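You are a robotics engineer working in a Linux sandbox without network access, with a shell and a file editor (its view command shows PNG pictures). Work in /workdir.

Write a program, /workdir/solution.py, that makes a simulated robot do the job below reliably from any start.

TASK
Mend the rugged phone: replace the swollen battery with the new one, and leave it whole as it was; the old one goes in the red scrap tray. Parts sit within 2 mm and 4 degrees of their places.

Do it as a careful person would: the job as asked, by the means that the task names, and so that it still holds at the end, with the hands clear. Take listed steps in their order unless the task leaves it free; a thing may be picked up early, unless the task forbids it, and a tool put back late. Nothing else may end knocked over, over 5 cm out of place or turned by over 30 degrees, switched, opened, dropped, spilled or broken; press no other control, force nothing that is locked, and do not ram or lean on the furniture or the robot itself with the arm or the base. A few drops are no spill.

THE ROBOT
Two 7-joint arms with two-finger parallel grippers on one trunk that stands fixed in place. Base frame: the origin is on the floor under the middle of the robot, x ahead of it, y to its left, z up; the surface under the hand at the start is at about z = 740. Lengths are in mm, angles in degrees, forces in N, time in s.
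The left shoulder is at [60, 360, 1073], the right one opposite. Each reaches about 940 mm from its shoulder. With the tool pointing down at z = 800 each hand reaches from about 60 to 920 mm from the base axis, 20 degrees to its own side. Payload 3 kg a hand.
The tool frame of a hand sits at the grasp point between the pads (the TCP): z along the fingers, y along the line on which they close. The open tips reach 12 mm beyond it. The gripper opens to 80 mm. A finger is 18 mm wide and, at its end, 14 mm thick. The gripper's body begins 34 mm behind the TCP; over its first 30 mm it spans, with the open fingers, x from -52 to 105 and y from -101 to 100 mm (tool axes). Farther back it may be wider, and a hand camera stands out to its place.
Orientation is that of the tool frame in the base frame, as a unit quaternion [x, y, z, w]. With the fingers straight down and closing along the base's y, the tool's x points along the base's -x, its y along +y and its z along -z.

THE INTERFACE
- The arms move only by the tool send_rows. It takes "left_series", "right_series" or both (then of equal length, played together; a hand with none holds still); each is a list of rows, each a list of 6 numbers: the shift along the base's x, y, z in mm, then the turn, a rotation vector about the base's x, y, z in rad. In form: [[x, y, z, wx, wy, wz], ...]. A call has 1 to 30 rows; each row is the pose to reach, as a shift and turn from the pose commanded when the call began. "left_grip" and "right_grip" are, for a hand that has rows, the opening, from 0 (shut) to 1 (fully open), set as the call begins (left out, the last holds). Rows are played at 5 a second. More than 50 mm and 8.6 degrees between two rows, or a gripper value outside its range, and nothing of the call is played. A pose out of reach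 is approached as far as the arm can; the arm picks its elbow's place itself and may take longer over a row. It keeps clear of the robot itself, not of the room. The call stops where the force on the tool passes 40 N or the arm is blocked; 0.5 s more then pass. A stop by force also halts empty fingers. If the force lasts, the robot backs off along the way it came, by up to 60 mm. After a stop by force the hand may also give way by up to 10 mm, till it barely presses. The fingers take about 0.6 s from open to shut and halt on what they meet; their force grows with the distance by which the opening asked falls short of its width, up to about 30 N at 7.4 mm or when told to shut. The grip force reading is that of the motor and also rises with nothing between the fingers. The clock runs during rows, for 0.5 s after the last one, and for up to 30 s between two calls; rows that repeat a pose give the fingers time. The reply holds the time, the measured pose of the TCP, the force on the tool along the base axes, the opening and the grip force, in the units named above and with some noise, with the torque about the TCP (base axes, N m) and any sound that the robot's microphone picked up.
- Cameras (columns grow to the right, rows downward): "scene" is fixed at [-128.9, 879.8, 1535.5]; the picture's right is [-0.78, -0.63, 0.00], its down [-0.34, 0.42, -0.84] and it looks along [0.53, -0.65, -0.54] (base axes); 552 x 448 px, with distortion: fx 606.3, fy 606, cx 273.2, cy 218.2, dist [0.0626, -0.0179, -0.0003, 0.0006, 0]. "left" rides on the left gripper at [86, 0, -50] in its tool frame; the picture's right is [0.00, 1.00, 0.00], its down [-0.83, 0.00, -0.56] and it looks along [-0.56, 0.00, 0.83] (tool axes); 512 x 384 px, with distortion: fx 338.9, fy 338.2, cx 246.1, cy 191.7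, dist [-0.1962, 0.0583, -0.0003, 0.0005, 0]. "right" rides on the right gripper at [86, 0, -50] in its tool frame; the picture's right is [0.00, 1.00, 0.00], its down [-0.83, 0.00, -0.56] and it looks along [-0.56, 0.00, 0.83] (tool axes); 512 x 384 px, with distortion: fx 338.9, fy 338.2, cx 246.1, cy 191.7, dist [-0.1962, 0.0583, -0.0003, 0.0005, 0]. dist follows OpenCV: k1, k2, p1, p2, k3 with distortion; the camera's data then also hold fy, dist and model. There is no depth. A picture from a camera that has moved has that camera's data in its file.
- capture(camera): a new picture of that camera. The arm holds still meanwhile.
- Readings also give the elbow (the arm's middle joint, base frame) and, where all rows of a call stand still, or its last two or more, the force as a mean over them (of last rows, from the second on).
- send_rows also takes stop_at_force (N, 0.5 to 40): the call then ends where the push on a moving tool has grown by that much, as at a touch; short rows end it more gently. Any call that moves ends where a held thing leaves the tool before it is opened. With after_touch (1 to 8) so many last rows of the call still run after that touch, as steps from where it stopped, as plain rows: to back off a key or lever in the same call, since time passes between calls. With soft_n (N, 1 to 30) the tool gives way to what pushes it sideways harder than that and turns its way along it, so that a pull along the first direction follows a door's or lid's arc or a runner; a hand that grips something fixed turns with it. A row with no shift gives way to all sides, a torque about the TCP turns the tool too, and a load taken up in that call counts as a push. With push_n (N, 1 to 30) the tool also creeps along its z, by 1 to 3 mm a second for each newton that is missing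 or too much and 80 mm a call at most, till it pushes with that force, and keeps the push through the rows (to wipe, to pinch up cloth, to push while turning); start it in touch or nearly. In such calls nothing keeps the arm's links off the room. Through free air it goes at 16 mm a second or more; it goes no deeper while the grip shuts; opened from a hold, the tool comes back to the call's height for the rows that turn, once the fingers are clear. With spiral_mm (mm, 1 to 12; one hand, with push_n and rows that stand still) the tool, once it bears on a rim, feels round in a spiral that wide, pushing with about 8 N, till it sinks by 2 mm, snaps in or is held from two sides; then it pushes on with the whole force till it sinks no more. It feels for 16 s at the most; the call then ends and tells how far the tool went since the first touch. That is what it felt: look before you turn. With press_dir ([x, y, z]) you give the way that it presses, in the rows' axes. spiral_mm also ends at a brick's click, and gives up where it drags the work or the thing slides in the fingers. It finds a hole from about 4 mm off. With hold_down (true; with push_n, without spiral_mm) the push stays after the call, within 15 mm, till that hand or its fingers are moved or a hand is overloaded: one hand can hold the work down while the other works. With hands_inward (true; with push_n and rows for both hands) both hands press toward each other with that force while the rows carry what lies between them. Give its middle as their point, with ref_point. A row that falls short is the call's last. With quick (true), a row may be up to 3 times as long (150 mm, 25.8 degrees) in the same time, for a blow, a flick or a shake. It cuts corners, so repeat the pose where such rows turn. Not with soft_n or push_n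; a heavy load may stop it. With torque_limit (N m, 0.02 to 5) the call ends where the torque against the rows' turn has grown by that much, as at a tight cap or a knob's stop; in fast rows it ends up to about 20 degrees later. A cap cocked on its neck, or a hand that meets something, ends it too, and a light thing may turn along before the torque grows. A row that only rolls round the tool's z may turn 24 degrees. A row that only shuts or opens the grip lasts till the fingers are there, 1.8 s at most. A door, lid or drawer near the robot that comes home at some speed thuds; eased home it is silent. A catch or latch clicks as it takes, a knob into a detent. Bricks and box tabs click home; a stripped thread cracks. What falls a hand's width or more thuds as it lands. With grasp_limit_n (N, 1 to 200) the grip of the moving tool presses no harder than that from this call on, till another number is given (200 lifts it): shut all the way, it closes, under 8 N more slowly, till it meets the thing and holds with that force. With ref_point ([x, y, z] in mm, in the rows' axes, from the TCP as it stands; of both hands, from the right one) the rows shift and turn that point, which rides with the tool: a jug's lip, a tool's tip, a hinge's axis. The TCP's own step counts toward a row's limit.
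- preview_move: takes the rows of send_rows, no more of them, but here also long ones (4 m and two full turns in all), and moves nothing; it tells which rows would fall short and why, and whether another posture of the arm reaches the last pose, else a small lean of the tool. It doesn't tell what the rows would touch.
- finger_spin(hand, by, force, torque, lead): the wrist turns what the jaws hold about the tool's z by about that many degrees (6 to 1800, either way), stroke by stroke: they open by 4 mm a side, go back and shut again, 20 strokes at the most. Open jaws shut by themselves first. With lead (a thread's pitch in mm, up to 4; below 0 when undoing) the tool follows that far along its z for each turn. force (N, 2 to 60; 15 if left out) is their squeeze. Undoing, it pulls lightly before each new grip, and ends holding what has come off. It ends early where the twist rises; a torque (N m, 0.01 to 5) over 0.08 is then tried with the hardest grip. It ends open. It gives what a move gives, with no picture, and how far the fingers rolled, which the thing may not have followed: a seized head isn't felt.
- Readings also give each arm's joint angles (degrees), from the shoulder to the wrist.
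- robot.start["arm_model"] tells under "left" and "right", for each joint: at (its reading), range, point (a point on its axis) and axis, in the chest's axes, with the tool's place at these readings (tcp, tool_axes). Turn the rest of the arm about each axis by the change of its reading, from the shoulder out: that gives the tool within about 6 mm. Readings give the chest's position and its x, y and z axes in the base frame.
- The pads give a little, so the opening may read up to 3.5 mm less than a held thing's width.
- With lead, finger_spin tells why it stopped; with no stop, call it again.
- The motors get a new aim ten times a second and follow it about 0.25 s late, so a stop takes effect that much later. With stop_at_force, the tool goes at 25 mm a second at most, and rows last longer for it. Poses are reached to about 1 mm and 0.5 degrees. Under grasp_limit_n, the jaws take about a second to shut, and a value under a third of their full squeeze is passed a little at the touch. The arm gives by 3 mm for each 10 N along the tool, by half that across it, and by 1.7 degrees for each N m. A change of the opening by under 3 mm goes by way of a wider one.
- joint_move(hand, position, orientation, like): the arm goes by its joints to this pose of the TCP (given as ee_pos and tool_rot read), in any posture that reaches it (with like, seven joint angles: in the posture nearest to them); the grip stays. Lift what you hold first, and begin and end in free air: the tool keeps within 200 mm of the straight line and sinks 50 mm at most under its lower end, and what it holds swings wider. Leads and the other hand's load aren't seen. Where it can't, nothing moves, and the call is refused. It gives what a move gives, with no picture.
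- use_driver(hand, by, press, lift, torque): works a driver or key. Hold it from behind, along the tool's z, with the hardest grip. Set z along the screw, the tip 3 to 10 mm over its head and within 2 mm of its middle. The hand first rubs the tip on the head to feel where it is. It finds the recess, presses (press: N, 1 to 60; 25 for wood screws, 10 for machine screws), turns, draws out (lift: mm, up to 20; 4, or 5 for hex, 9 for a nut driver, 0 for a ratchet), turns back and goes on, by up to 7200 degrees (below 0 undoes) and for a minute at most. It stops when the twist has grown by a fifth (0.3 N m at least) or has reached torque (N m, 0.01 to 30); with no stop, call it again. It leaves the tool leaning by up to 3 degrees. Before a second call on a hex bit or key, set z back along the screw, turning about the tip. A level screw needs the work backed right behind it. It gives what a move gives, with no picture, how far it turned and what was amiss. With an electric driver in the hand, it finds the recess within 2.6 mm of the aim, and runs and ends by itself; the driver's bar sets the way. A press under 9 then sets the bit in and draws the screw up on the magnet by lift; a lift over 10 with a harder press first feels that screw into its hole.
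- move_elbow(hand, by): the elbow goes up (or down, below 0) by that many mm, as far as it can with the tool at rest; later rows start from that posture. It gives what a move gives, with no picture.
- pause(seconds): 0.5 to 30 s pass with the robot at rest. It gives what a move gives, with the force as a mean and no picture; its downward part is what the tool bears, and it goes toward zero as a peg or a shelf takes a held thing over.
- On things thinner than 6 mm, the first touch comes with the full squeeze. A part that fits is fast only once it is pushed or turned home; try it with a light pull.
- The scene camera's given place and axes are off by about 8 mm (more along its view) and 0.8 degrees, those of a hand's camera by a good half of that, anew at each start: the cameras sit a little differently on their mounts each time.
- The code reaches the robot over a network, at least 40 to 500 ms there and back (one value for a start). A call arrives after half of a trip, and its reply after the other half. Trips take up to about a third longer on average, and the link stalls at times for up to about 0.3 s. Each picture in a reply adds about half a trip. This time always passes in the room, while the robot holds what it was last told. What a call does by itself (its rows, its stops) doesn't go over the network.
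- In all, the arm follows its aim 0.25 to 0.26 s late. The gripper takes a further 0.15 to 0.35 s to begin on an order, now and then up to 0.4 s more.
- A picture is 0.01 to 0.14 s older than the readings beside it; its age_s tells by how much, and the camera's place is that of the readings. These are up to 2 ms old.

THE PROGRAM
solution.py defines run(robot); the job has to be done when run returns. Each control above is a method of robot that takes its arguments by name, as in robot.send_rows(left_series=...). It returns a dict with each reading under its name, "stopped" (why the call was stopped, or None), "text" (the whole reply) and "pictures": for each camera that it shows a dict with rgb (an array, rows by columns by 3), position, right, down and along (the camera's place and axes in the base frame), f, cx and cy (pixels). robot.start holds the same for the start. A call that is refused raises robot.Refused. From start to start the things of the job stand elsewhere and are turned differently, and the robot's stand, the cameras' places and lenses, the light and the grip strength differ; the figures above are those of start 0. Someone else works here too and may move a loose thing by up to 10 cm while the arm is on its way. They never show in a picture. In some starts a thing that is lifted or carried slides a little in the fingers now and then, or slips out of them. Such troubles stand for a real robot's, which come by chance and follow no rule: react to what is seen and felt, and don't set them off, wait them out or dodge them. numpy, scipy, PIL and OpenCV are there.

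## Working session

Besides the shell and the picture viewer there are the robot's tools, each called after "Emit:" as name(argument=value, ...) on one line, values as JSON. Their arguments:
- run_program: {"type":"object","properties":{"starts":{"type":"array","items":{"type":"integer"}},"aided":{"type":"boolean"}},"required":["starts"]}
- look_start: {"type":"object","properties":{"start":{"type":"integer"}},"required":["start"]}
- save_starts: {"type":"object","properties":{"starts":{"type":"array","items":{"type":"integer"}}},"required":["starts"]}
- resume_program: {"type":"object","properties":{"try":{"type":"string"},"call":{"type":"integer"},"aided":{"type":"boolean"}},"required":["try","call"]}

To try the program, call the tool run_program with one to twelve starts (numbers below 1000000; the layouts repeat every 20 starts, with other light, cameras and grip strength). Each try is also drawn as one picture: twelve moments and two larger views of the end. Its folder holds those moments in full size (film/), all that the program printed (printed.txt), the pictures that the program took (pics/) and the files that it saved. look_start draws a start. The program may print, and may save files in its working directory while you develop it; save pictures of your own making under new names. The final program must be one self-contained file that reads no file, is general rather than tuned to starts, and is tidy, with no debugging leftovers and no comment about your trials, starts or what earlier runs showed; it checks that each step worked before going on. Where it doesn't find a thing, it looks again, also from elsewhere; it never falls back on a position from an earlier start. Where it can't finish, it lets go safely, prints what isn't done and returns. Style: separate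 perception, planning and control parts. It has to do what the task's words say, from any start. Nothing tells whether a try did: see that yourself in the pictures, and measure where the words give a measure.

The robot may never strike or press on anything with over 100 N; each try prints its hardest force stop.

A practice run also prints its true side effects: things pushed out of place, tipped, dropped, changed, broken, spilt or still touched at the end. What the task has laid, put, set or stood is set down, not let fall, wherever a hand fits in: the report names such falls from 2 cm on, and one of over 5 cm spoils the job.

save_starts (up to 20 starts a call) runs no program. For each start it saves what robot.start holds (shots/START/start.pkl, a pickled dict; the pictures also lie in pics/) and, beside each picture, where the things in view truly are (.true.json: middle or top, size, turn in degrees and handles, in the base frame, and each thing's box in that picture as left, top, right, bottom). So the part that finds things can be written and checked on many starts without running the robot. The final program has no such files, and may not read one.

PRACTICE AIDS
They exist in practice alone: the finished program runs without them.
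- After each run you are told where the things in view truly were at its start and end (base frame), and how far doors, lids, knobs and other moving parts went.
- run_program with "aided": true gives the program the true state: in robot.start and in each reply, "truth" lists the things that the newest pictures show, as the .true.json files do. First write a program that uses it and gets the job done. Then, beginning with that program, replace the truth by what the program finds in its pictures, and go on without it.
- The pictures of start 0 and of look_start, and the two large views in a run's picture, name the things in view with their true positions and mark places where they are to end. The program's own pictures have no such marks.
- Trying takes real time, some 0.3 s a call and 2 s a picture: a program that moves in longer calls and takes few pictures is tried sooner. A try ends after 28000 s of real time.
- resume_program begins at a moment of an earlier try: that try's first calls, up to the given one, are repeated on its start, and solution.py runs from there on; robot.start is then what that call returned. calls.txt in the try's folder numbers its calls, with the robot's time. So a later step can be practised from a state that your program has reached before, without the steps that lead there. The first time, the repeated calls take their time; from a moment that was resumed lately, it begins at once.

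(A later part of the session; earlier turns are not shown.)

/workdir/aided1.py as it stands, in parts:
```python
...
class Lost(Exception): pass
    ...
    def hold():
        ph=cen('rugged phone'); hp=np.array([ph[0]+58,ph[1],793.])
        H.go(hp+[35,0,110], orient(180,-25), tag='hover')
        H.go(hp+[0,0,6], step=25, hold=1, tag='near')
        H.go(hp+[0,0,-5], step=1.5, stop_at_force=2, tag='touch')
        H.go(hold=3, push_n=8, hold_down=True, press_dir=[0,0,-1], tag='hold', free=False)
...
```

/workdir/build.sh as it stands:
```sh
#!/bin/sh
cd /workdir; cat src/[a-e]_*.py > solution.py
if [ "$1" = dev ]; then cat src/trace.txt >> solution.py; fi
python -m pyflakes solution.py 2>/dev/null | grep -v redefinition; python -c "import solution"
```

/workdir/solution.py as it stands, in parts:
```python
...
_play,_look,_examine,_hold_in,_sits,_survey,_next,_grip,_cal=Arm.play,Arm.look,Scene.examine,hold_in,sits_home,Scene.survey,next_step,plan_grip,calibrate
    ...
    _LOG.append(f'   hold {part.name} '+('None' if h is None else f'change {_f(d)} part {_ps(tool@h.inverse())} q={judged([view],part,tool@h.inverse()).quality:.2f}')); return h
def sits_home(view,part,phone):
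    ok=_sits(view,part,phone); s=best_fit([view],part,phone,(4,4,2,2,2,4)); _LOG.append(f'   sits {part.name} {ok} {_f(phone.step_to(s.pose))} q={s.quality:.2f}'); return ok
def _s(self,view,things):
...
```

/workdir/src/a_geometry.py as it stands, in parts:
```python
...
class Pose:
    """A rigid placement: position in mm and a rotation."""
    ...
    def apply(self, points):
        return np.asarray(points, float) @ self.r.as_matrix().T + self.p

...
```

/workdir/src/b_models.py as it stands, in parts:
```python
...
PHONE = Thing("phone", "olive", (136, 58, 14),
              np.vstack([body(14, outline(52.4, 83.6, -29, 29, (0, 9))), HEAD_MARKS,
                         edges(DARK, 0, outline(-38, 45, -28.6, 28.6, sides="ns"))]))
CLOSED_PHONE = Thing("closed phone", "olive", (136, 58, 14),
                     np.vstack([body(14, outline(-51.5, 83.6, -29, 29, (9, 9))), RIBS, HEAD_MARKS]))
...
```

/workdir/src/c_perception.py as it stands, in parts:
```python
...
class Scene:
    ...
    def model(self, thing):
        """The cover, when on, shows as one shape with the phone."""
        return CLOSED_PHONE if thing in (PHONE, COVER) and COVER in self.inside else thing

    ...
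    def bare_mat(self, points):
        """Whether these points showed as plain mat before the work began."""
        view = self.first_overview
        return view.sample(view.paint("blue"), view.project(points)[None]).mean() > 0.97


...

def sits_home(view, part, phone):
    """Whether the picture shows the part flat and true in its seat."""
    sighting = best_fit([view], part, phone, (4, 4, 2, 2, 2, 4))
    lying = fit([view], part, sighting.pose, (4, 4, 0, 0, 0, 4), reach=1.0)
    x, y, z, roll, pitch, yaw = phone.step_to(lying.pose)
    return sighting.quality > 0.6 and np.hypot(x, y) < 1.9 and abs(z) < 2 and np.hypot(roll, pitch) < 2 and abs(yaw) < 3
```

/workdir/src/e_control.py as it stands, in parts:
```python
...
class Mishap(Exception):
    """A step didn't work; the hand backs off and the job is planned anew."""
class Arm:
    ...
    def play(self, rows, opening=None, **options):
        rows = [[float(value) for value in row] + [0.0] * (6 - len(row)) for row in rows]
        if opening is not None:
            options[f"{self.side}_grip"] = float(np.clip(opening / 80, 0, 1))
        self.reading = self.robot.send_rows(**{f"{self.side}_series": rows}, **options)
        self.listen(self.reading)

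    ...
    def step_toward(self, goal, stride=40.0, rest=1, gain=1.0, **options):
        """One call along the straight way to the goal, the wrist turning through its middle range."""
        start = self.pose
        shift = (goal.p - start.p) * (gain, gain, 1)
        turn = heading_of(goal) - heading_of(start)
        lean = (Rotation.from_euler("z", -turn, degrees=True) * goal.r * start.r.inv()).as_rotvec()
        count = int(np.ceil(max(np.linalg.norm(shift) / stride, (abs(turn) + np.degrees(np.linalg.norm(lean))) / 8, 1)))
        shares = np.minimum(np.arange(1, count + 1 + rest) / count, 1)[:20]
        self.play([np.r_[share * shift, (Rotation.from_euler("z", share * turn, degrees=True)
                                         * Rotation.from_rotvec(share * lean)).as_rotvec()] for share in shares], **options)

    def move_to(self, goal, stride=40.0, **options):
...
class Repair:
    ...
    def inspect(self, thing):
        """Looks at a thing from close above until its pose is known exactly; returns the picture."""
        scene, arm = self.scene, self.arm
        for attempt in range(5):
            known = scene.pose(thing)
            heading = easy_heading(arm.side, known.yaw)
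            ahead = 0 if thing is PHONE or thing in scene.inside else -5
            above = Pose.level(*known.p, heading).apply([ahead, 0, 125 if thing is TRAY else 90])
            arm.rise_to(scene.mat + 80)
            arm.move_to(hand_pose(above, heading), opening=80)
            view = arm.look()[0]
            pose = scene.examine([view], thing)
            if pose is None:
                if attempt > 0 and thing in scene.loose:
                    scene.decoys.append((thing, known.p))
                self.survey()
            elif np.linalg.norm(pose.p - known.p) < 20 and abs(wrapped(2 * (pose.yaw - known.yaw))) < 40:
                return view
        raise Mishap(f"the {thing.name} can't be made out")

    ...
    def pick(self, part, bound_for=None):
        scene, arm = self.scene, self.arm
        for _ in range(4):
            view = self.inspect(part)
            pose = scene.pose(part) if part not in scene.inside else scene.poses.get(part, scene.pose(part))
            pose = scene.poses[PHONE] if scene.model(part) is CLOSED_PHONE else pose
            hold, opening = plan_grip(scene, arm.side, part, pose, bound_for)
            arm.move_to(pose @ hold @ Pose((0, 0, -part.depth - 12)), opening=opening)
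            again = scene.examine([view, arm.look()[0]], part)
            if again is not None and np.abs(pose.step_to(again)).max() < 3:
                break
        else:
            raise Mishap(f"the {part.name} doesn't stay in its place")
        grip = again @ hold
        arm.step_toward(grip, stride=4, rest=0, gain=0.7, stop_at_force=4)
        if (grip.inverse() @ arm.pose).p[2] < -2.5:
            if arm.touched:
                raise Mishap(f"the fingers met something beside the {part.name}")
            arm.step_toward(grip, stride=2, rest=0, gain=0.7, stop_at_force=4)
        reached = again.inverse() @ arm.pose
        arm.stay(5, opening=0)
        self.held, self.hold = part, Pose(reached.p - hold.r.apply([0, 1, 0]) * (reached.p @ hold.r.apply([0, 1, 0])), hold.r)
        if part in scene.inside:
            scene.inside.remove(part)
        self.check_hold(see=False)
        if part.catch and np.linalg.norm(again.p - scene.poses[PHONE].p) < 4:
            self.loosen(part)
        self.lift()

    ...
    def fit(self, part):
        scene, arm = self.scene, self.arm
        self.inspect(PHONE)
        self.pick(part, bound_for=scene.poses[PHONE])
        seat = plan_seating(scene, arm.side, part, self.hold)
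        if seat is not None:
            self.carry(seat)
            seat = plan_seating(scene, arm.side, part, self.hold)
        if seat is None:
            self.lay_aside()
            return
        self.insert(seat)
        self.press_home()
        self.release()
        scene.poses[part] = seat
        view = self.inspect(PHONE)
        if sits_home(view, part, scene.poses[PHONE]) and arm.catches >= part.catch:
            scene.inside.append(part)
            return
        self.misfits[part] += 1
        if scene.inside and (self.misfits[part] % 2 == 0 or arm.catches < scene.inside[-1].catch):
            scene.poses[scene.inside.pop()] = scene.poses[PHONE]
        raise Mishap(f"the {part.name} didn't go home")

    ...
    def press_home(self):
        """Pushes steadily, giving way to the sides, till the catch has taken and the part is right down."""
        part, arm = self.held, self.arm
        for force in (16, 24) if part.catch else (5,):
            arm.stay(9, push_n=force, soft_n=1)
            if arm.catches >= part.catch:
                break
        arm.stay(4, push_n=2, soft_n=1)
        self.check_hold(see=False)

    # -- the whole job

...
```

```bash
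cd /workdir && ls runs/018_start40 && cut -c1-230 runs/018_start40/log.txt | sed -n 1,260p
```

```text
calls.txt
film
film.png
log.txt
pics
printed.txt
shots.pkl
solution.py
2.9 find_board  d=[-234.7 -240.7 130.2] -> [381.2 -349.1 1150.0] [0.1 -0.1 -0.0] F[-0.5 0.3 0.5] w=80.1 c=2 
5.2 calibrate_camera/overviews  d=[-21.6 -202.1 93.0] -> [427.7 75.8 1099.2] [-0.0 19.9 -0.1] F[-0.6 0.5 -0.8] w=80.1 c=2 
   PIC 0 calibrate_camera/overviews c=2
9.4 calibrate_camera  d=[72.7 -3.3 -213.7] -> [500.4 73.1 883.9] [0.0 21.9 0.1] F[-0.5 0.3 0.1] w=80.1 c=2 
   PIC 1 calibrate_camera c=2
12.3 calibrate_camera  d=[-26.7 -7.4 -15.4] -> [472.6 67.2 870.3] [-0.0 0.3 44.9] F[-0.8 -0.3 0.2] w=80.1 c=2 
   PIC 2 calibrate_camera c=2
15.0 calibrate_camera  d=[-25.9 5.6 -7.6] -> [444.9 72.3 862.1] [-0.1 -15.1 0.0] F[0.4 -0.1 -0.2] w=80.1 c=2 
   PIC 3 calibrate_camera c=2
18.5 calibrate_camera  d=[33.5 5.8 -1.8] -> [478.2 80.1 861.0] [0.2 -0.0 -80.0] F[0.6 -0.3 -0.5] w=80.1 c=2 
   PIC 4 calibrate_camera c=2
21.7 calibrate_camera  d=[-5.2 -7.2 3.5] -> [474.4 71.7 865.1] [-0.1 -0.2 0.2] F[-0.3 1.1 0.3] w=80.1 c=2 
   PIC 5 calibrate_camera c=2
   mount [-0.14 1.96 -1.27 -0.18 0.33 0.09] phone [467.5 76.1 763.6] yaw -0.0 tilt 0.0 q=0.98
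24.7 take_stock/overviews  d=[-48.9 6.9 234.2] -> [425.0 80.9 1096.5] [0.1 20.0 0.0] F[1.2 0.3 0.3] w=80.1 c=2 
   PIC 6 take_stock/overviews c=2
   survey scrap tray [401.8 -58.7 748.6] yaw -0.1 tilt 0.0; new battery [404.2 197.2 752.6] yaw -0.1 tilt 0.0
STEP ('park', 'back cover')
27.8 park/pick/inspect  d=[42.5 -4.8 -242.9] -> [463.7 77.3 857.0] [-0.2 0.5 -0.0] F[1.2 0.3 -0.9] w=80.1 c=2 
28.8 park/pick/inspect  d=[3.8 -1.2 -3.4] -> [468.3 75.7 853.4] [0.2 0.1 -0.1] F[0.2 -0.5 0.9] w=80.1 c=2 
   PIC 7 park/pick/inspect c=2
   examine back cover [467.5 76.1 763.6] yaw -0.1 tilt 0.0 q=0.98
   grip back cover [0.0 0.0 14.2] head 0 open 66 clear 4.5
30.4 park/pick  d=[-0.8 0.4 -51.6] -> [465.8 74.2 801.7] [0.2 -0.3 -0.0] F[-0.2 0.5 0.1] w=65.9 c=2 
   PIC 8 park/pick c=2
   examine back cover [467.5 76.1 763.6] yaw -0.1 tilt 0.0 q=0.95
32.9 park/pick {'stop_at_force': 4} d=[1.2 1.4 -23.9] -> [472.6 74.6 777.0] [-0.1 0.1 0.1] F[0.0 0.8 0.5] w=65.9 c=2 
35.3 park/pick  d=[0.0 0.0 0.0] -> [472.6 74.5 777.0] [0.0 0.0 -0.3] F[0.1 -0.1 0.2] w=57.2 c=2 
37.3 park/pick/loosen  d=[0.0 0.0 3.0] -> [471.5 74.5 779.7] [-0.1 0.0 0.0] F[0.5 0.2 -0.5] w=57.2 c=1 ['heard: pop']
38.4 park/pick/loosen  d=[0.0 0.0 0.8] -> [471.6 74.4 780.6] [-0.1 0.0 0.0] F[0.1 1.0 -1.4] w=57.2 c=1 
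39.8 park/pick/lift  d=[0.0 0.0 19.5] -> [471.9 75.7 800.5] [-0.1 0.0 0.0] F[0.5 -0.4 -0.3] w=57.2 c=1 
   PIC 9 park/pick/lift c=1
   hold back cover change [0.1 0.9 0.8 -0.1 -0.5 0.0] part [467.0 76.7 788.0] yaw 0.0 tilt 0.6 q=0.91
45.5 park/lay_aside/carry {'stop_at_force': 4} d=[30.8 99.5 -1.4] -> [504.0 173.7 798.2] [0.3 0.5 -0.1] F[0.4 0.4 -0.1] w=57.2 c=1 
   PIC 10 park/lay_aside/carry c=1
   hold back cover change [-0.0 -0.0 -0.1 0.0 0.1 0.1] part [498.6 174.8 785.3] yaw 0.0 tilt 0.2 q=0.93
48.9 park/lay_aside/lower {'stop_at_force': 2} d=[0.0 0.0 -42.0] -> [502.0 173.9 761.9] [0.2 0.3 -0.1] F[-0.2 0.3 0.6] w=57.2 c=1 ['stopped in row 11 (left hand): the force on the tool changed by as muc']
50.7 park/lay_aside/release  d=[0.0 0.0 0.0] -> [502.4 174.2 762.1] [-0.0 0.6 -0.1] F[-0.2 -0.1 0.2] w=66.2 c=1 
52.0 park/lay_aside/release  d=[0.2 -0.0 25.0] -> [502.1 175.2 787.1] [-0.0 0.6 -0.1] F[0.8 0.2 -0.1] w=66.2 c=1 
53.2 park/lay_aside/inspect  d=[0.0 0.0 41.5] -> [500.9 174.9 826.8] [-0.0 0.6 -0.1] F[0.0 -0.6 -0.3] w=66.2 c=1 
54.8 park/lay_aside/inspect  d=[-9.0 -0.1 11.8] -> [493.5 174.2 839.9] [0.0 -0.1 -0.1] F[-0.6 -0.3 0.6] w=80.3 c=1 
   PIC 11 park/lay_aside/inspect c=1
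   examine back cover [497.0 174.8 748.6] yaw 0.1 tilt 0.0 q=0.92
STEP ('park', 'seal lid')
56.8 park/pick/inspect  d=[-26.0 -98.1 13.7] -> [469.9 76.6 853.0] [0.1 -0.1 -0.2] F[-0.5 -0.3 0.6] w=80.3 c=1 
   PIC 12 park/pick/inspect c=1
   examine seal lid [467.2 76.1 763.6] yaw 0.3 tilt 0.0 q=1.00
   grip seal lid [0.0 0.0 14.2] head 0 open 54 clear 2.0
58.4 park/pick  d=[-2.7 -0.5 -53.2] -> [467.0 75.2 798.3] [0.1 -0.0 0.5] F[0.1 0.1 -0.1] w=54.2 c=1 
   PIC 13 park/pick c=1
   examine seal lid [467.2 76.1 763.6] yaw 0.3 tilt 0.0 q=0.92
60.7 park/pick {'stop_at_force': 4} d=[0.2 0.6 -20.5] -> [464.6 75.4 779.1] [0.1 -0.0 0.5] F[0.0 -0.9 0.6] w=54.2 c=1 
62.6 park/pick  d=[0.0 0.0 0.0] -> [464.5 75.5 779.1] [-0.2 0.3 0.2] F[0.1 0.0 0.4] w=45.5 c=1 
64.6 park/pick/loosen  d=[0.0 0.0 3.0] -> [465.0 76.0 782.5] [-0.3 0.2 0.3] F[0.0 -0.0 -0.1] w=45.5 c=0 ['heard: pop']
65.7 park/pick/loosen  d=[0.0 0.0 0.5] -> [464.9 76.0 782.5] [-0.3 0.2 0.3] F[0.9 -0.5 0.0] w=45.5 c=0 
67.1 park/pick/lift  d=[0.0 0.0 19.9] -> [465.3 75.8 802.9] [-0.3 0.2 0.3] F[-0.2 0.4 -0.1] w=45.5 c=0 
   PIC 14 park/pick/lift c=0
   hold seal lid change [0.3 1.1 0.0 0.0 -0.7 -0.2] part [468.1 77.1 787.3] yaw 0.2 tilt 0.5 q=0.99
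72.3 park/lay_aside/carry {'stop_at_force': 4} d=[29.5 -90.7 -0.8] -> [494.0 -14.2 801.5] [0.1 0.6 -0.1] F[-0.3 -0.1 0.3] w=45.5 c=0 
   PIC 15 park/lay_aside/carry c=0
   hold seal lid change [-0.1 0.1 0.0 0.1 0.1 0.0] part [496.4 -12.7 785.8] yaw -0.3 tilt 0.4 q=1.00
75.6 park/lay_aside/lower {'stop_at_force': 2} d=[0.0 0.0 -42.4] -> [493.3 -15.5 764.0] [0.2 0.6 -0.1] F[-0.6 0.7 1.3] w=45.5 c=0 ['stopped in row 11 (left hand): the force on the tool changed by as muc']
77.2 park/lay_aside/release  d=[0.0 0.0 0.0] -> [493.3 -15.6 764.0] [0.1 0.6 -0.1] F[-0.0 0.2 0.1] w=54.6 c=0 
78.5 park/lay_aside/release  d=[0.2 -0.1 25.0] -> [492.9 -13.8 790.2] [0.1 0.6 -0.1] F[-0.6 0.4 -1.1] w=54.6 c=0 
79.7 park/lay_aside/inspect  d=[0.0 0.0 38.4] -> [494.0 -13.8 827.7] [0.2 0.6 -0.1] F[0.0 0.0 0.3] w=54.6 c=0 
81.2 park/lay_aside/inspect  d=[-3.0 -0.5 10.9] -> [491.3 -15.0 838.6] [-0.2 0.3 -0.1] F[0.2 0.1 -0.2] w=80.1 c=0 
   PIC 16 park/lay_aside/inspect c=0
   examine seal lid [496.1 -14.4 748.6] yaw -0.3 tilt 0.0 q=1.00
STEP ('scrap', 'swollen battery')
83.0 scrap/inspect  d=[-94.5 -43.7 35.0] -> [397.2 -59.9 875.9] [0.0 -0.3 -0.1] F[-0.3 -0.6 -0.2] w=80.1 c=0 
   PIC 17 scrap/inspect c=0
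   examine scrap tray [401.9 -58.6 748.6] yaw -0.1 tilt 0.0 q=0.97
85.1 scrap/pick/inspect  d=[70.3 136.0 -22.3] -> [466.5 74.0 853.0] [0.0 -0.2 -0.1] F[0.8 1.3 0.2] w=80.1 c=0 
   PIC 18 scrap/pick/inspect c=0
   examine swollen battery [467.3 76.6 763.6] yaw 0.1 tilt 0.0 q=0.98
   grip swollen battery [0.0 0.0 14.7] head 0 open 44 clear 2.5
86.6 scrap/pick  d=[0.8 2.6 -56.2] -> [468.3 78.6 795.4] [0.5 0.1 -0.1] F[0.4 -0.4 -1.3] w=44.1 c=0 
   PIC 19 scrap/pick c=0
   examine swollen battery [467.4 76.6 763.6] yaw 0.1 tilt 0.0 q=1.00
88.6 scrap/pick {'stop_at_force': 4} d=[-0.7 -1.4 -17.1] -> [467.3 78.8 779.0] [-0.3 0.2 0.3] F[-0.4 -0.2 -0.3] w=44.1 c=0 
90.6 scrap/pick  d=[0.0 0.0 0.0] -> [467.0 76.9 779.4] [-0.5 0.1 0.3] F[-0.5 -2.8 0.2] w=35.6 c=0 
92.1 scrap/pick/lift  d=[0.0 0.0 22.8] -> [467.0 78.4 800.6] [-0.5 0.1 0.3] F[-0.9 0.0 -1.2] w=35.6 c=0 
   PIC 20 scrap/pick/lift c=0
   hold swollen battery change [0.5 1.1 -0.2 -0.1 -0.0 -0.3] part [467.4 79.6 785.0] yaw 0.1 tilt 0.5 q=0.83
99.5 scrap/carry {'stop_at_force': 4} d=[-65.3 -137.6 1.6] -> [402.2 -59.5 800.9] [0.0 -0.2 -0.1] F[-0.1 -0.1 -0.5] w=35.6 c=0 
   PIC 21 scrap/carry c=0
   hold swollen battery change [-0.0 -0.0 -0.0 -0.1 0.0 -0.0] part [402.7 -58.6 785.3] yaw -0.4 tilt 0.2 q=0.84
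103.4 scrap/lower {'stop_at_force': 2} d=[0.0 0.0 -37.7] -> [402.8 -60.4 768.2] [0.0 -0.1 -0.1] F[0.4 -0.1 0.3] w=35.6 c=0 ['stopped in row 10 (left hand): the force on the tool changed by as muc']
105.4 scrap/release  d=[0.0 0.0 0.0] -> [403.6 -59.8 768.3] [0.0 -0.1 0.0] F[0.1 -0.2 0.1] w=44.2 c=0 
106.6 scrap/release  d=[-0.0 0.0 25.0] -> [403.8 -59.2 793.1] [0.0 -0.2 0.0] F[-0.1 1.1 0.3] w=44.2 c=0 
107.9 scrap/inspect  d=[0.0 0.0 35.5] -> [402.8 -57.6 827.9] [0.0 -0.1 0.0] F[0.7 0.0 -0.2] w=44.2 c=0 
109.4 scrap/inspect  d=[-4.4 -1.7 14.7] -> [398.3 -60.9 841.7] [0.0 -0.1 -0.5] F[-0.1 -0.4 0.1] w=80.3 c=0 
   PIC 22 scrap/inspect c=0
   examine swollen battery [403.6 -58.4 752.6] yaw -0.4 tilt 0.0 q=1.00
STEP ('fit', 'new battery')
111.4 fit/inspect  d=[69.2 137.0 11.9] -> [467.1 74.5 857.1] [0.1 0.1 -0.2] F[0.3 -0.5 -0.1] w=80.3 c=0 
   PIC 23 fit/inspect c=0
   examine phone [466.7 77.1 763.6] yaw 0.1 tilt 0.0 q=1.00
113.3 fit/pick/inspect  d=[-67.9 122.8 -14.5] -> [400.7 199.4 841.3] [0.2 0.1 -0.2] F[0.1 0.3 0.0] w=80.3 c=0 
   PIC 24 fit/pick/inspect c=0
   examine new battery [403.4 196.8 756.6] yaw -0.2 tilt 0.0 q=0.99
   grip new battery [0.0 0.0 14.7] head 0 open 44 clear 6.1
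114.9 fit/pick  d=[2.7 -2.6 -51.5] -> [403.9 197.6 789.6] [0.0 0.0 -0.3] F[0.4 0.3 -1.2] w=44.0 c=0 
   PIC 25 fit/pick c=0
   examine new battery [403.7 196.5 756.6] yaw -0.1 tilt 0.0 q=1.00
116.9 fit/pick {'stop_at_force': 4} d=[-0.2 -0.7 -18.3] -> [401.9 195.1 771.0] [0.1 0.1 0.3] F[0.5 -0.1 0.1] w=44.0 c=0 
119.0 fit/pick  d=[0.0 0.0 0.0] -> [401.9 195.1 771.1] [0.0 0.0 0.3] F[0.2 0.3 -0.1] w=35.3 c=0 
120.6 fit/pick/lift  d=[0.0 0.0 29.9] -> [402.2 194.7 800.8] [0.0 0.0 0.3] F[0.1 0.9 0.1] w=35.3 c=0 
   PIC 26 fit/pick/lift c=0
   hold new battery change [0.6 1.1 -0.1 0.1 -0.4 -0.2] part [404.5 195.7 786.1] yaw 0.1 tilt 0.4 q=0.99
127.1 fit/carry {'stop_at_force': 4} d=[62.3 -118.7 0.3] -> [465.3 78.4 800.6] [-0.3 0.5 0.3] F[-0.5 0.3 -0.3] w=35.3 c=0 
   PIC 27 fit/carry c=0
   hold new battery change [-0.2 0.0 0.2 0.1 0.1 -0.0] part [467.5 79.6 786.4] yaw 0.1 tilt 0.2 q=0.99
128.9 fit/insert  d=[-0.6 -2.4 -11.7] -> [463.5 75.3 788.3] [-0.3 0.5 0.3] F[0.6 -0.7 -0.2] w=35.3 c=0 
   PIC 28 fit/insert c=0
   hold new battery change [-0.1 -0.0 0.1 0.0 0.1 -0.0] part [465.2 76.1 774.3] yaw 0.1 tilt 0.2 q=0.98
130.6 fit/insert {'stop_at_force': 3} d=[0.9 0.5 -3.5] -> [464.1 74.8 785.5] [-0.0 0.1 -0.2] F[0.7 0.2 0.4] w=35.3 c=0 
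131.8 fit/insert {'stop_at_force': 3} d=[0.5 0.9 -2.2] -> [465.5 75.6 783.1] [0.0 0.1 0.3] F[-0.5 -0.7 0.7] w=35.3 c=0 
133.5 fit/insert/lower_into {'stop_at_force': 2} d=[0.0 0.0 -9.3] -> [464.5 76.4 778.0] [0.0 0.0 0.3] F[0.6 0.1 0.2] w=35.3 c=0 ['stopped in row 5 (left hand): the force on the tool changed by as much']
136.0 fit/press_home {'push_n': 5, 'soft_n': 1} d=[0.0 0.0 0.0] -> [465.1 75.5 777.9] [-0.1 0.0 0.3] F[-0.3 0.2 4.6] w=35.3 c=0 
137.4 fit/press_home {'push_n': 2, 'soft_n': 1} d=[0.0 0.0 0.0] -> [464.7 75.8 778.0] [-0.1 0.0 0.3] F[0.1 -0.2 2.1] w=35.3 c=0 
139.3 fit/release  d=[0.0 0.0 0.0] -> [464.5 75.9 777.1] [-0.1 0.0 0.3] F[0.0 0.3 0.6] w=44.5 c=0 
140.5 fit/release  d=[-0.0 0.0 25.0] -> [464.1 76.7 800.7] [-0.1 0.0 0.3] F[-0.4 0.2 -0.4] w=44.5 c=0 
141.5 fit/inspect  d=[0.0 0.0 27.9] -> [464.6 76.6 830.3] [-0.1 0.0 0.3] F[0.2 -0.9 -0.5] w=44.5 c=0 
143.1 fit/inspect  d=[2.1 0.5 23.3] -> [466.6 76.5 854.5] [0.2 0.2 0.2] F[-0.5 0.0 -0.4] w=80.0 c=0 
   PIC 29 fit/inspect c=0
   examine phone [467.1 77.1 763.6] yaw 0.1 tilt 0.0 q=1.00
   sits new battery True [-0.3 0.1 -0.3 0.0 0.3 -0.0] q=0.99
STEP ('fit', 'seal lid')
144.5 fit/inspect  d=[0.5 0.6 -0.9] -> [467.0 77.2 853.5] [-0.2 -0.2 -0.2] F[-0.6 0.3 0.2] w=80.0 c=0 
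   PIC 30 fit/inspect c=0
   examine phone [467.2 77.1 763.6] yaw 0.1 tilt 0.0 q=1.00
146.3 fit/pick/inspect  d=[24.1 -91.5 -14.9] -> [493.3 -14.4 836.9] [0.0 0.0 -0.2] F[-0.2 -0.1 -0.5] w=80.0 c=0 
   PIC 31 fit/pick/inspect c=0
   examine seal lid [496.1 -13.7 748.6] yaw -0.3 tilt 0.0 q=0.95
   grip seal lid [0.0 0.0 14.2] head 0 open 54 clear 2.0
147.9 fit/pick  d=[2.8 0.7 -52.1] -> [495.4 -14.8 785.8] [0.0 0.0 -0.2] F[-0.5 0.5 -0.4] w=53.9 c=0 
   PIC 32 fit/pick c=0
   examine seal lid [496.3 -13.7 748.6] yaw -0.3 tilt 0.0 q=1.00
150.2 fit/pick {'stop_at_force': 4} d=[0.6 0.8 -23.0] -> [495.9 -13.0 763.1] [0.0 0.0 -0.2] F[-0.2 0.3 -0.1] w=53.9 c=0 
152.2 fit/pick  d=[0.0 0.0 0.0] -> [495.6 -12.7 763.0] [0.0 0.0 -0.2] F[-0.0 0.0 -0.1] w=45.7 c=0 
154.1 fit/pick/lift  d=[0.0 0.0 38.1] -> [494.4 -13.2 800.5] [0.0 0.0 -0.2] F[-0.1 -0.6 0.4] w=45.7 c=0 
   PIC 33 fit/pick/lift c=0
   hold seal lid change [0.6 1.2 1.1 0.2 -0.5 -0.0] part [495.2 -11.9 787.0] yaw -0.2 tilt 0.5 q=0.94
158.9 fit/carry {'stop_at_force': 4} d=[-28.1 89.1 -0.5] -> [465.0 77.2 801.1] [0.0 0.5 0.1] F[0.1 0.4 0.2] w=45.7 c=0 
   PIC 34 fit/carry c=0
   hold seal lid change [0.0 0.0 -0.1 -0.0 -0.1 -0.0] part [466.0 78.4 787.4] yaw 0.0 tilt 0.2 q=0.92
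161.1 fit/insert  d=[1.3 -1.3 -13.0] -> [468.4 74.3 787.9] [0.0 0.5 0.1] F[-0.2 -0.8 -0.5] w=45.7 c=0 
   PIC 35 fit/insert c=0
   hold seal lid change [-0.1 -0.0 0.0 -0.0 -0.0 0.0] part [469.1 75.2 774.2] yaw 0.1 tilt 0.2 q=0.94
162.9 fit/insert {'stop_at_force': 3} d=[-1.4 1.1 -3.8] -> [466.4 75.6 782.6] [-0.3 0.8 -0.0] F[-0.3 0.5 0.0] w=45.7 c=0 
163.9 fit/insert {'stop_at_force': 3} d=[0.0 0.2 -0.0] -> [467.3 76.2 782.7] [-0.3 0.8 0.1] F[-1.0 0.1 -1.0] w=45.7 c=0 
165.6 fit/insert/lower_into {'stop_at_force': 2} d=[0.0 0.0 -9.6] -> [466.7 75.9 778.5] [-0.3 0.8 -0.0] F[1.4 0.3 0.4] w=45.7 c=0 ['stopped in row 5 (left hand): the force on the tool changed by as much']
168.1 fit/press_home {'push_n': 16, 'soft_n': 1} d=[0.0 0.0 0.0] -> [466.6 75.8 777.0] [0.0 0.1 0.2] F[-0.3 1.0 13.9] w=45.7 c=1 ['heard: snap']
169.5 fit/press_home {'push_n': 2, 'soft_n': 1} d=[0.0 0.0 0.0] -> [466.2 76.0 777.0] [0.1 0.2 0.1] F[1.5 -1.1 4.6] w=45.7 c=1 
171.8 fit/release  d=[0.0 0.0 0.0] -> [466.2 76.1 777.0] [0.0 0.2 0.1] F[0.2 -0.1 -0.0] w=54.3 c=1 
173.0 fit/release  d=[0.1 0.0 25.0] -> [465.8 75.4 799.5] [0.2 0.3 0.1] F[-0.1 0.4 0.6] w=54.3 c=1 
174.1 fit/inspect  d=[0.0 0.0 29.1] -> [464.3 74.6 829.4] [0.3 0.3 0.1] F[-0.1 -0.1 -0.3] w=54.3 c=1 
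175.6 fit/inspect  d=[2.9 2.5 24.2] -> [467.5 77.0 852.4] [-0.1 0.0 0.1] F[0.0 -0.2 0.1] w=80.0 c=1 
   PIC 36 fit/inspect c=1
   examine phone [467.1 77.3 763.6] yaw -0.0 tilt 0.0 q=1.00
   sits seal lid True [0.1 0.0 -0.1 -0.0 0.2 0.1] q=1.00
STEP ('fit', 'back cover')
177.1 fit/inspect  d=[-0.4 0.3 1.2] -> [467.5 78.3 854.4] [-0.1 0.0 0.1] F[-0.2 0.0 0.5] w=80.0 c=1 
   PIC 37 fit/inspect c=1
   examine phone [466.9 77.6 763.6] yaw -0.0 tilt 0.0 q=1.00
178.8 fit/pick/inspect  d=[24.5 96.5 -15.8] -> [492.9 175.5 838.2] [-0.1 0.0 0.1] F[-0.2 0.3 -0.2] w=80.0 c=1 
   PIC 38 fit/pick/inspect c=1
   examine back cover [497.1 175.8 748.6] yaw 0.1 tilt 0.0 q=0.95
   grip back cover [0.0 0.0 14.2] head 0 open 66 clear 2.0
180.5 fit/pick  d=[4.2 0.3 -51.4] -> [496.6 176.8 784.8] [0.0 0.0 0.1] F[-0.3 0.3 -0.1] w=66.0 c=1 
   PIC 39 fit/pick c=1
   examine back cover [497.3 175.3 748.6] yaw 0.1 tilt 0.0 q=0.96
183.2 fit/pick {'stop_at_force': 4} d=[0.5 -1.0 -22.0] -> [496.9 175.7 765.2] [-0.1 0.0 0.1] F[-0.4 0.6 -0.3] w=66.0 c=1 
185.3 fit/pick  d=[0.0 0.0 0.0] -> [496.4 175.6 764.7] [0.0 0.0 0.1] F[-0.1 -0.2 0.1] w=57.0 c=1 
187.1 fit/pick/lift  d=[0.0 0.0 38.5] -> [497.8 175.4 805.0] [0.0 0.0 0.1] F[-0.6 -0.5 -1.0] w=57.0 c=1 
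   PIC 40 fit/pick/lift c=1
   hold back cover change [0.0 1.0 1.1 0.0 -0.3 -0.1] part [498.3 176.0 789.6] yaw -0.0 tilt 0.4 q=0.94
192.4 fit/carry {'stop_at_force': 4} d=[-31.3 -98.8 -2.9] -> [466.1 76.0 801.4] [0.3 0.2 0.1] F[0.2 0.8 0.1] w=57.0 c=1 
   PIC 41 fit/carry c=1
   hold back cover change [-0.0 0.0 0.0 -0.1 -0.1 -0.1] part [466.5 77.4 785.8] yaw -0.1 tilt 0.3 q=0.89
194.4 fit/insert  d=[-1.0 0.5 -11.3] -> [466.0 76.3 790.1] [0.0 0.7 0.1] F[0.0 0.3 -0.2] w=57.0 c=1 
   PIC 42 fit/insert c=1
   hold back cover change [0.0 0.1 -0.0 0.1 -0.0 0.2] part [466.3 77.4 774.6] yaw 0.1 tilt 0.2 q=0.92
196.4 fit/insert {'stop_at_force': 3} d=[0.4 0.1 -4.0] -> [465.8 76.7 786.1] [-0.3 0.3 0.1] F[-0.4 0.4 -0.4] w=57.0 c=1 
197.7 fit/insert {'stop_at_force': 3} d=[0.5 -0.2 -1.5] -> [466.2 76.2 784.4] [0.3 0.3 0.1] F[-0.3 -1.1 -1.1] w=57.0 c=1 
199.2 fit/insert/lower_into {'stop_at_force': 2} d=[0.0 0.0 -9.3] -> [466.1 76.8 781.3] [0.3 0.3 0.1] F[-0.2 -1.8 -1.0] w=57.0 c=1 ['stopped in row 4 (left hand): the force on the tool changed by as much']
   PIC 43 fit/insert c=1
   hold back cover change [-0.0 -0.2 0.0 -0.1 -0.0 -0.2] part [466.6 77.7 765.9] yaw -0.2 tilt 0.3 q=0.86
201.5 fit/insert {'push_n': 8, 'spiral_mm': 3} d=[0.0 0.0 0.0] -> [466.6 76.4 779.4] [-0.1 0.0 0.0] F[-0.6 -0.9 7.0] w=57.0 c=2 ['the left tool went since the first touch: [-0.1, -0.4, -0.7]', 'heard: snap', 'stopped in row 6 (lef
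   PIC 44 fit/insert c=2
   hold back cover change [-0.0 -0.0 0.1 -0.1 0.0 -0.0] part [467.2 77.3 764.3] yaw -0.3 tilt 0.6 q=0.88
204.6 fit/press_home {'push_n': 16, 'soft_n': 1} d=[0.0 0.0 0.0] -> [466.6 76.4 779.3] [-0.1 -0.1 0.0] F[-1.1 0.6 14.8] w=57.0 c=2 
206.1 fit/press_home {'push_n': 2, 'soft_n': 1} d=[0.0 0.0 0.0] -> [466.6 76.5 779.4] [-0.1 0.0 0.0] F[2.1 -1.9 4.0] w=57.0 c=2 
207.9 fit/release  d=[0.0 0.0 0.0] -> [465.9 77.2 778.6] [-0.1 0.0 0.0] F[0.6 -0.4 0.6] w=66.4 c=2 
209.2 fit/release  d=[0.0 0.0 25.0] -> [465.3 77.4 803.9] [-0.1 -0.1 0.0] F[0.9 -0.4 -0.6] w=66.4 c=2 
210.2 fit/inspect  d=[0.0 0.0 24.7] -> [465.6 77.9 827.6] [-0.1 0.0 0.0] F[0.7 0.1 -0.5] w=66.4 c=2 
211.8 fit/inspect  d=[1.3 -0.3 26.0] -> [468.4 77.0 854.0] [0.2 0.2 0.0] F[-0.3 -0.2 -0.2] w=80.0 c=2 
   PIC 45 fit/inspect c=2
   examine phone [467.1 77.2 763.6] yaw 0.3 tilt 0.0 q=0.57
   sits back cover True [-0.1 0.3 0.1 -0.1 -0.0 -0.3] q=0.89
STEP None
216.2 verify/inspect  d=[-69.8 -135.3 -11.4] -> [399.6 -59.3 844.1] [0.0 -0.1 -0.3] F[0.5 1.0 0.8] w=80.0 c=2 
   PIC 46 verify/inspect c=2
   examine swollen battery [403.7 -58.2 752.6] yaw -0.4 tilt 0.0 q=1.00
217.6 verify/inspect  d=[-2.6 1.0 29.5] -> [397.4 -57.0 873.7] [-0.3 0.2 0.2] F[-0.3 -0.5 0.9] w=80.0 c=2 
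   PIC 47 verify/inspect c=2
   examine scrap tray [401.9 -57.9 748.6] yaw -0.0 tilt 0.0 q=0.98
219.7 verify/inspect  d=[69.7 134.2 -20.1] -> [463.3 74.4 850.6] [0.1 -0.1 0.1] F[-0.5 0.1 -0.5] w=80.0 c=2 
220.7 verify/inspect  d=[3.8 2.8 3.0] -> [467.9 77.7 854.0] [0.1 -0.1 0.1] F[0.4 1.0 0.9] w=80.0 c=2 
   PIC 48 verify/inspect c=2
   examine phone [466.9 77.5 763.6] yaw 0.0 tilt 0.0 q=0.99
STEP None
PRINT The phone is mended and closed; the swollen battery lies in the scrap tray.
221.9 put_down_safely  d=[0.0 0.0 5.6] -> [467.0 78.3 860.0] [0.1 -0.1 0.1] F[0.4 0.3 -0.5] w=80.0 c=2 
```

View /workdir/runs/018_start40/film.png

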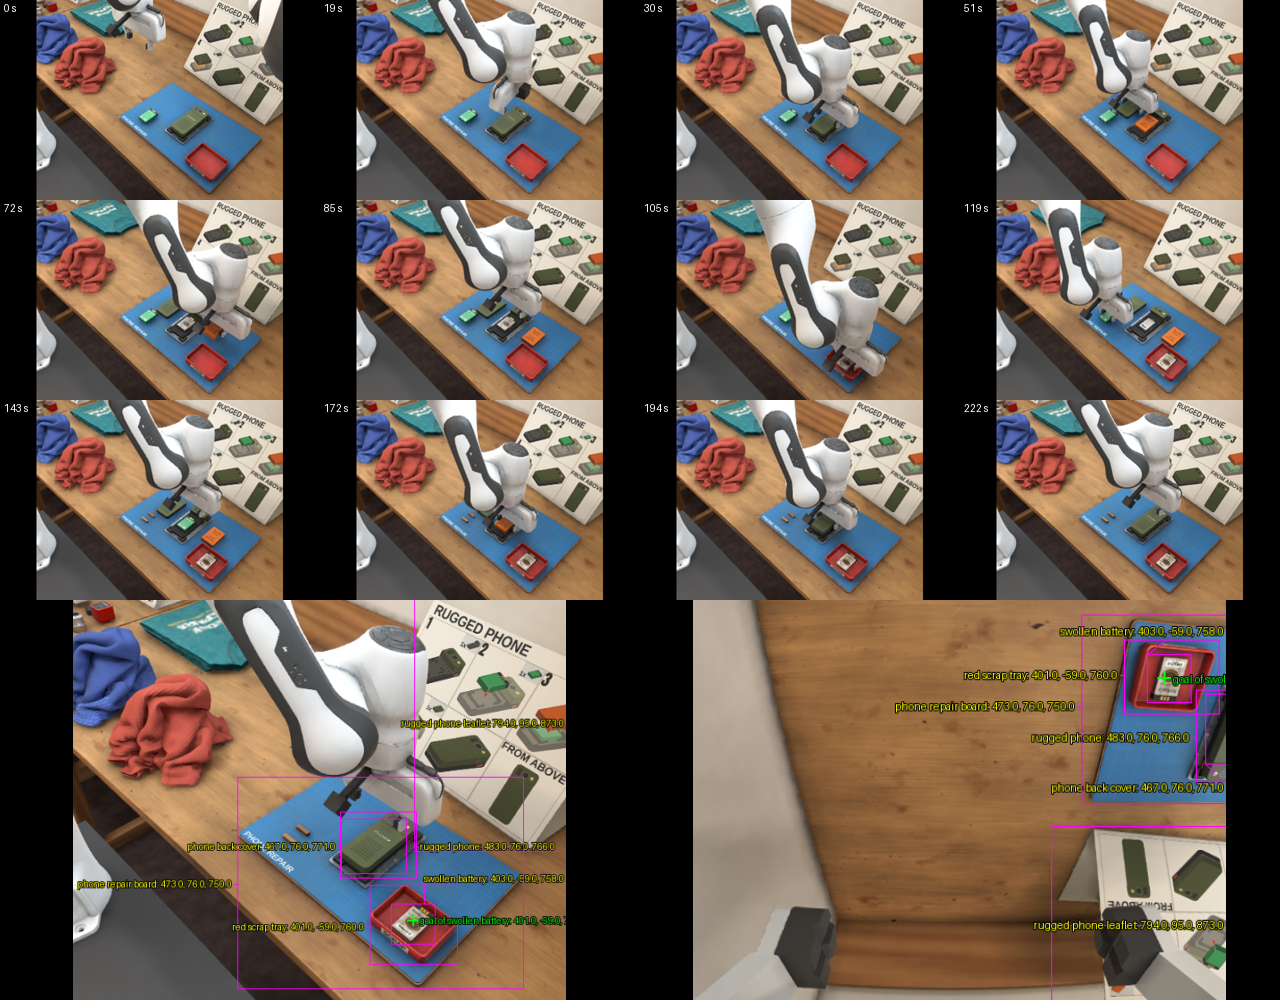

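```bash
cd /workdir && python - <<'E'
import re
p='src/e_control.py'; s=open(p).read()
s=s.replace('''            pose = scene.pose(part) if part not in scene.inside else scene.poses.get(part, scene.pose(part))
            pose = scene.poses[PHONE] if scene.model(part) is CLOSED_PHONE else pose
''','''            pose = scene.pose(part)
''')
s=s.replace('''        self.held, self.hold = part, Pose(reached.p - hold.r.apply([0, 1, 0]) * (reached.p @ hold.r.apply([0, 1, 0])), hold.r)
''','''        across = hold.r.apply([0, 1, 0])
        self.held, self.hold = part, Pose(reached.p - across * (reached.p @ across), hold.r)
''')
s=s.replace('''        shares = np.minimum(np.arange(1, count + 1 + rest) / count, 1)[:20]
        self.play([np.r_[share * shift, (Rotation.from_euler("z", share * turn, degrees=True)
                                         * Rotation.from_rotvec(share * lean)).as_rotvec()] for share in shares], **options)
''','''        shares = np.minimum(np.arange(1, count + 1 + rest) / count, 1)[:20, None]
        turns = Rotation.from_euler("z", shares * turn, degrees=True) * Rotation.from_rotvec(shares * lean)
        self.play(np.c_[shares * shift, turns.as_rotvec()], **options)
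''')
s=s.replace('''        view = self.inspect(PHONE)
        if sits_home(view, part, scene.poses[PHONE]) and arm.catches >= part.catch:
            scene.inside.append(part)
            return
''','''        if arm.catches >= part.catch:
            scene.inside.append(part)
            if sits_home(self.inspect(PHONE), part, scene.poses[PHONE]):
                return
            scene.inside.pop()
''')
open(p,'w').write(s)
E
grep -n "def pose" -A3 src/c_perception.py; grep -n "self.poses\[PHONE if model" src/c_perception.py; ./build.sh dev
```

```text
320:    def pose(self, thing):
321-        return self.poses[PHONE if thing in self.inside else thing]
322-
323-    def model(self, thing):
367:        self.poses[PHONE if model is CLOSED_PHONE else thing] = pose
```

```bash
cd /workdir && python - <<'E'
p='src/e_control.py'; s=open(p).read()
s=s.replace('''until its pose is known exactly; returns the picture."""''','''until its pose is known exactly; returns it and the picture."""''')
s=s.replace('''                return view
        raise Mishap(f"the {thing.name} can't''','''                return pose, view
        raise Mishap(f"the {thing.name} can't''')
s=s.replace('''            view = self.inspect(part)
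            pose = scene.pose(part)
''','''            pose, view = self.inspect(part)
''')
s=s.replace('''            if sits_home(self.inspect(PHONE), part, scene.poses[PHONE]):
''','''            if sits_home(part, *self.inspect(PHONE)):
''')
open(p,'w').write(s)
p='src/c_perception.py'; s=open(p).read()
s=s.replace('def sits_home(view, part, phone):','def sits_home(part, phone, view):')
open(p,'w').write(s)
p='src/trace.txt'; s=open(p).read()
s=s.replace('def sits_home(view,part,phone):','def sits_home(part,phone,view):').replace('_sits(view,part,phone)','_sits(part,phone,view)')
open(p,'w').write(s)
E
./build.sh dev
```

```text
(no output)
```

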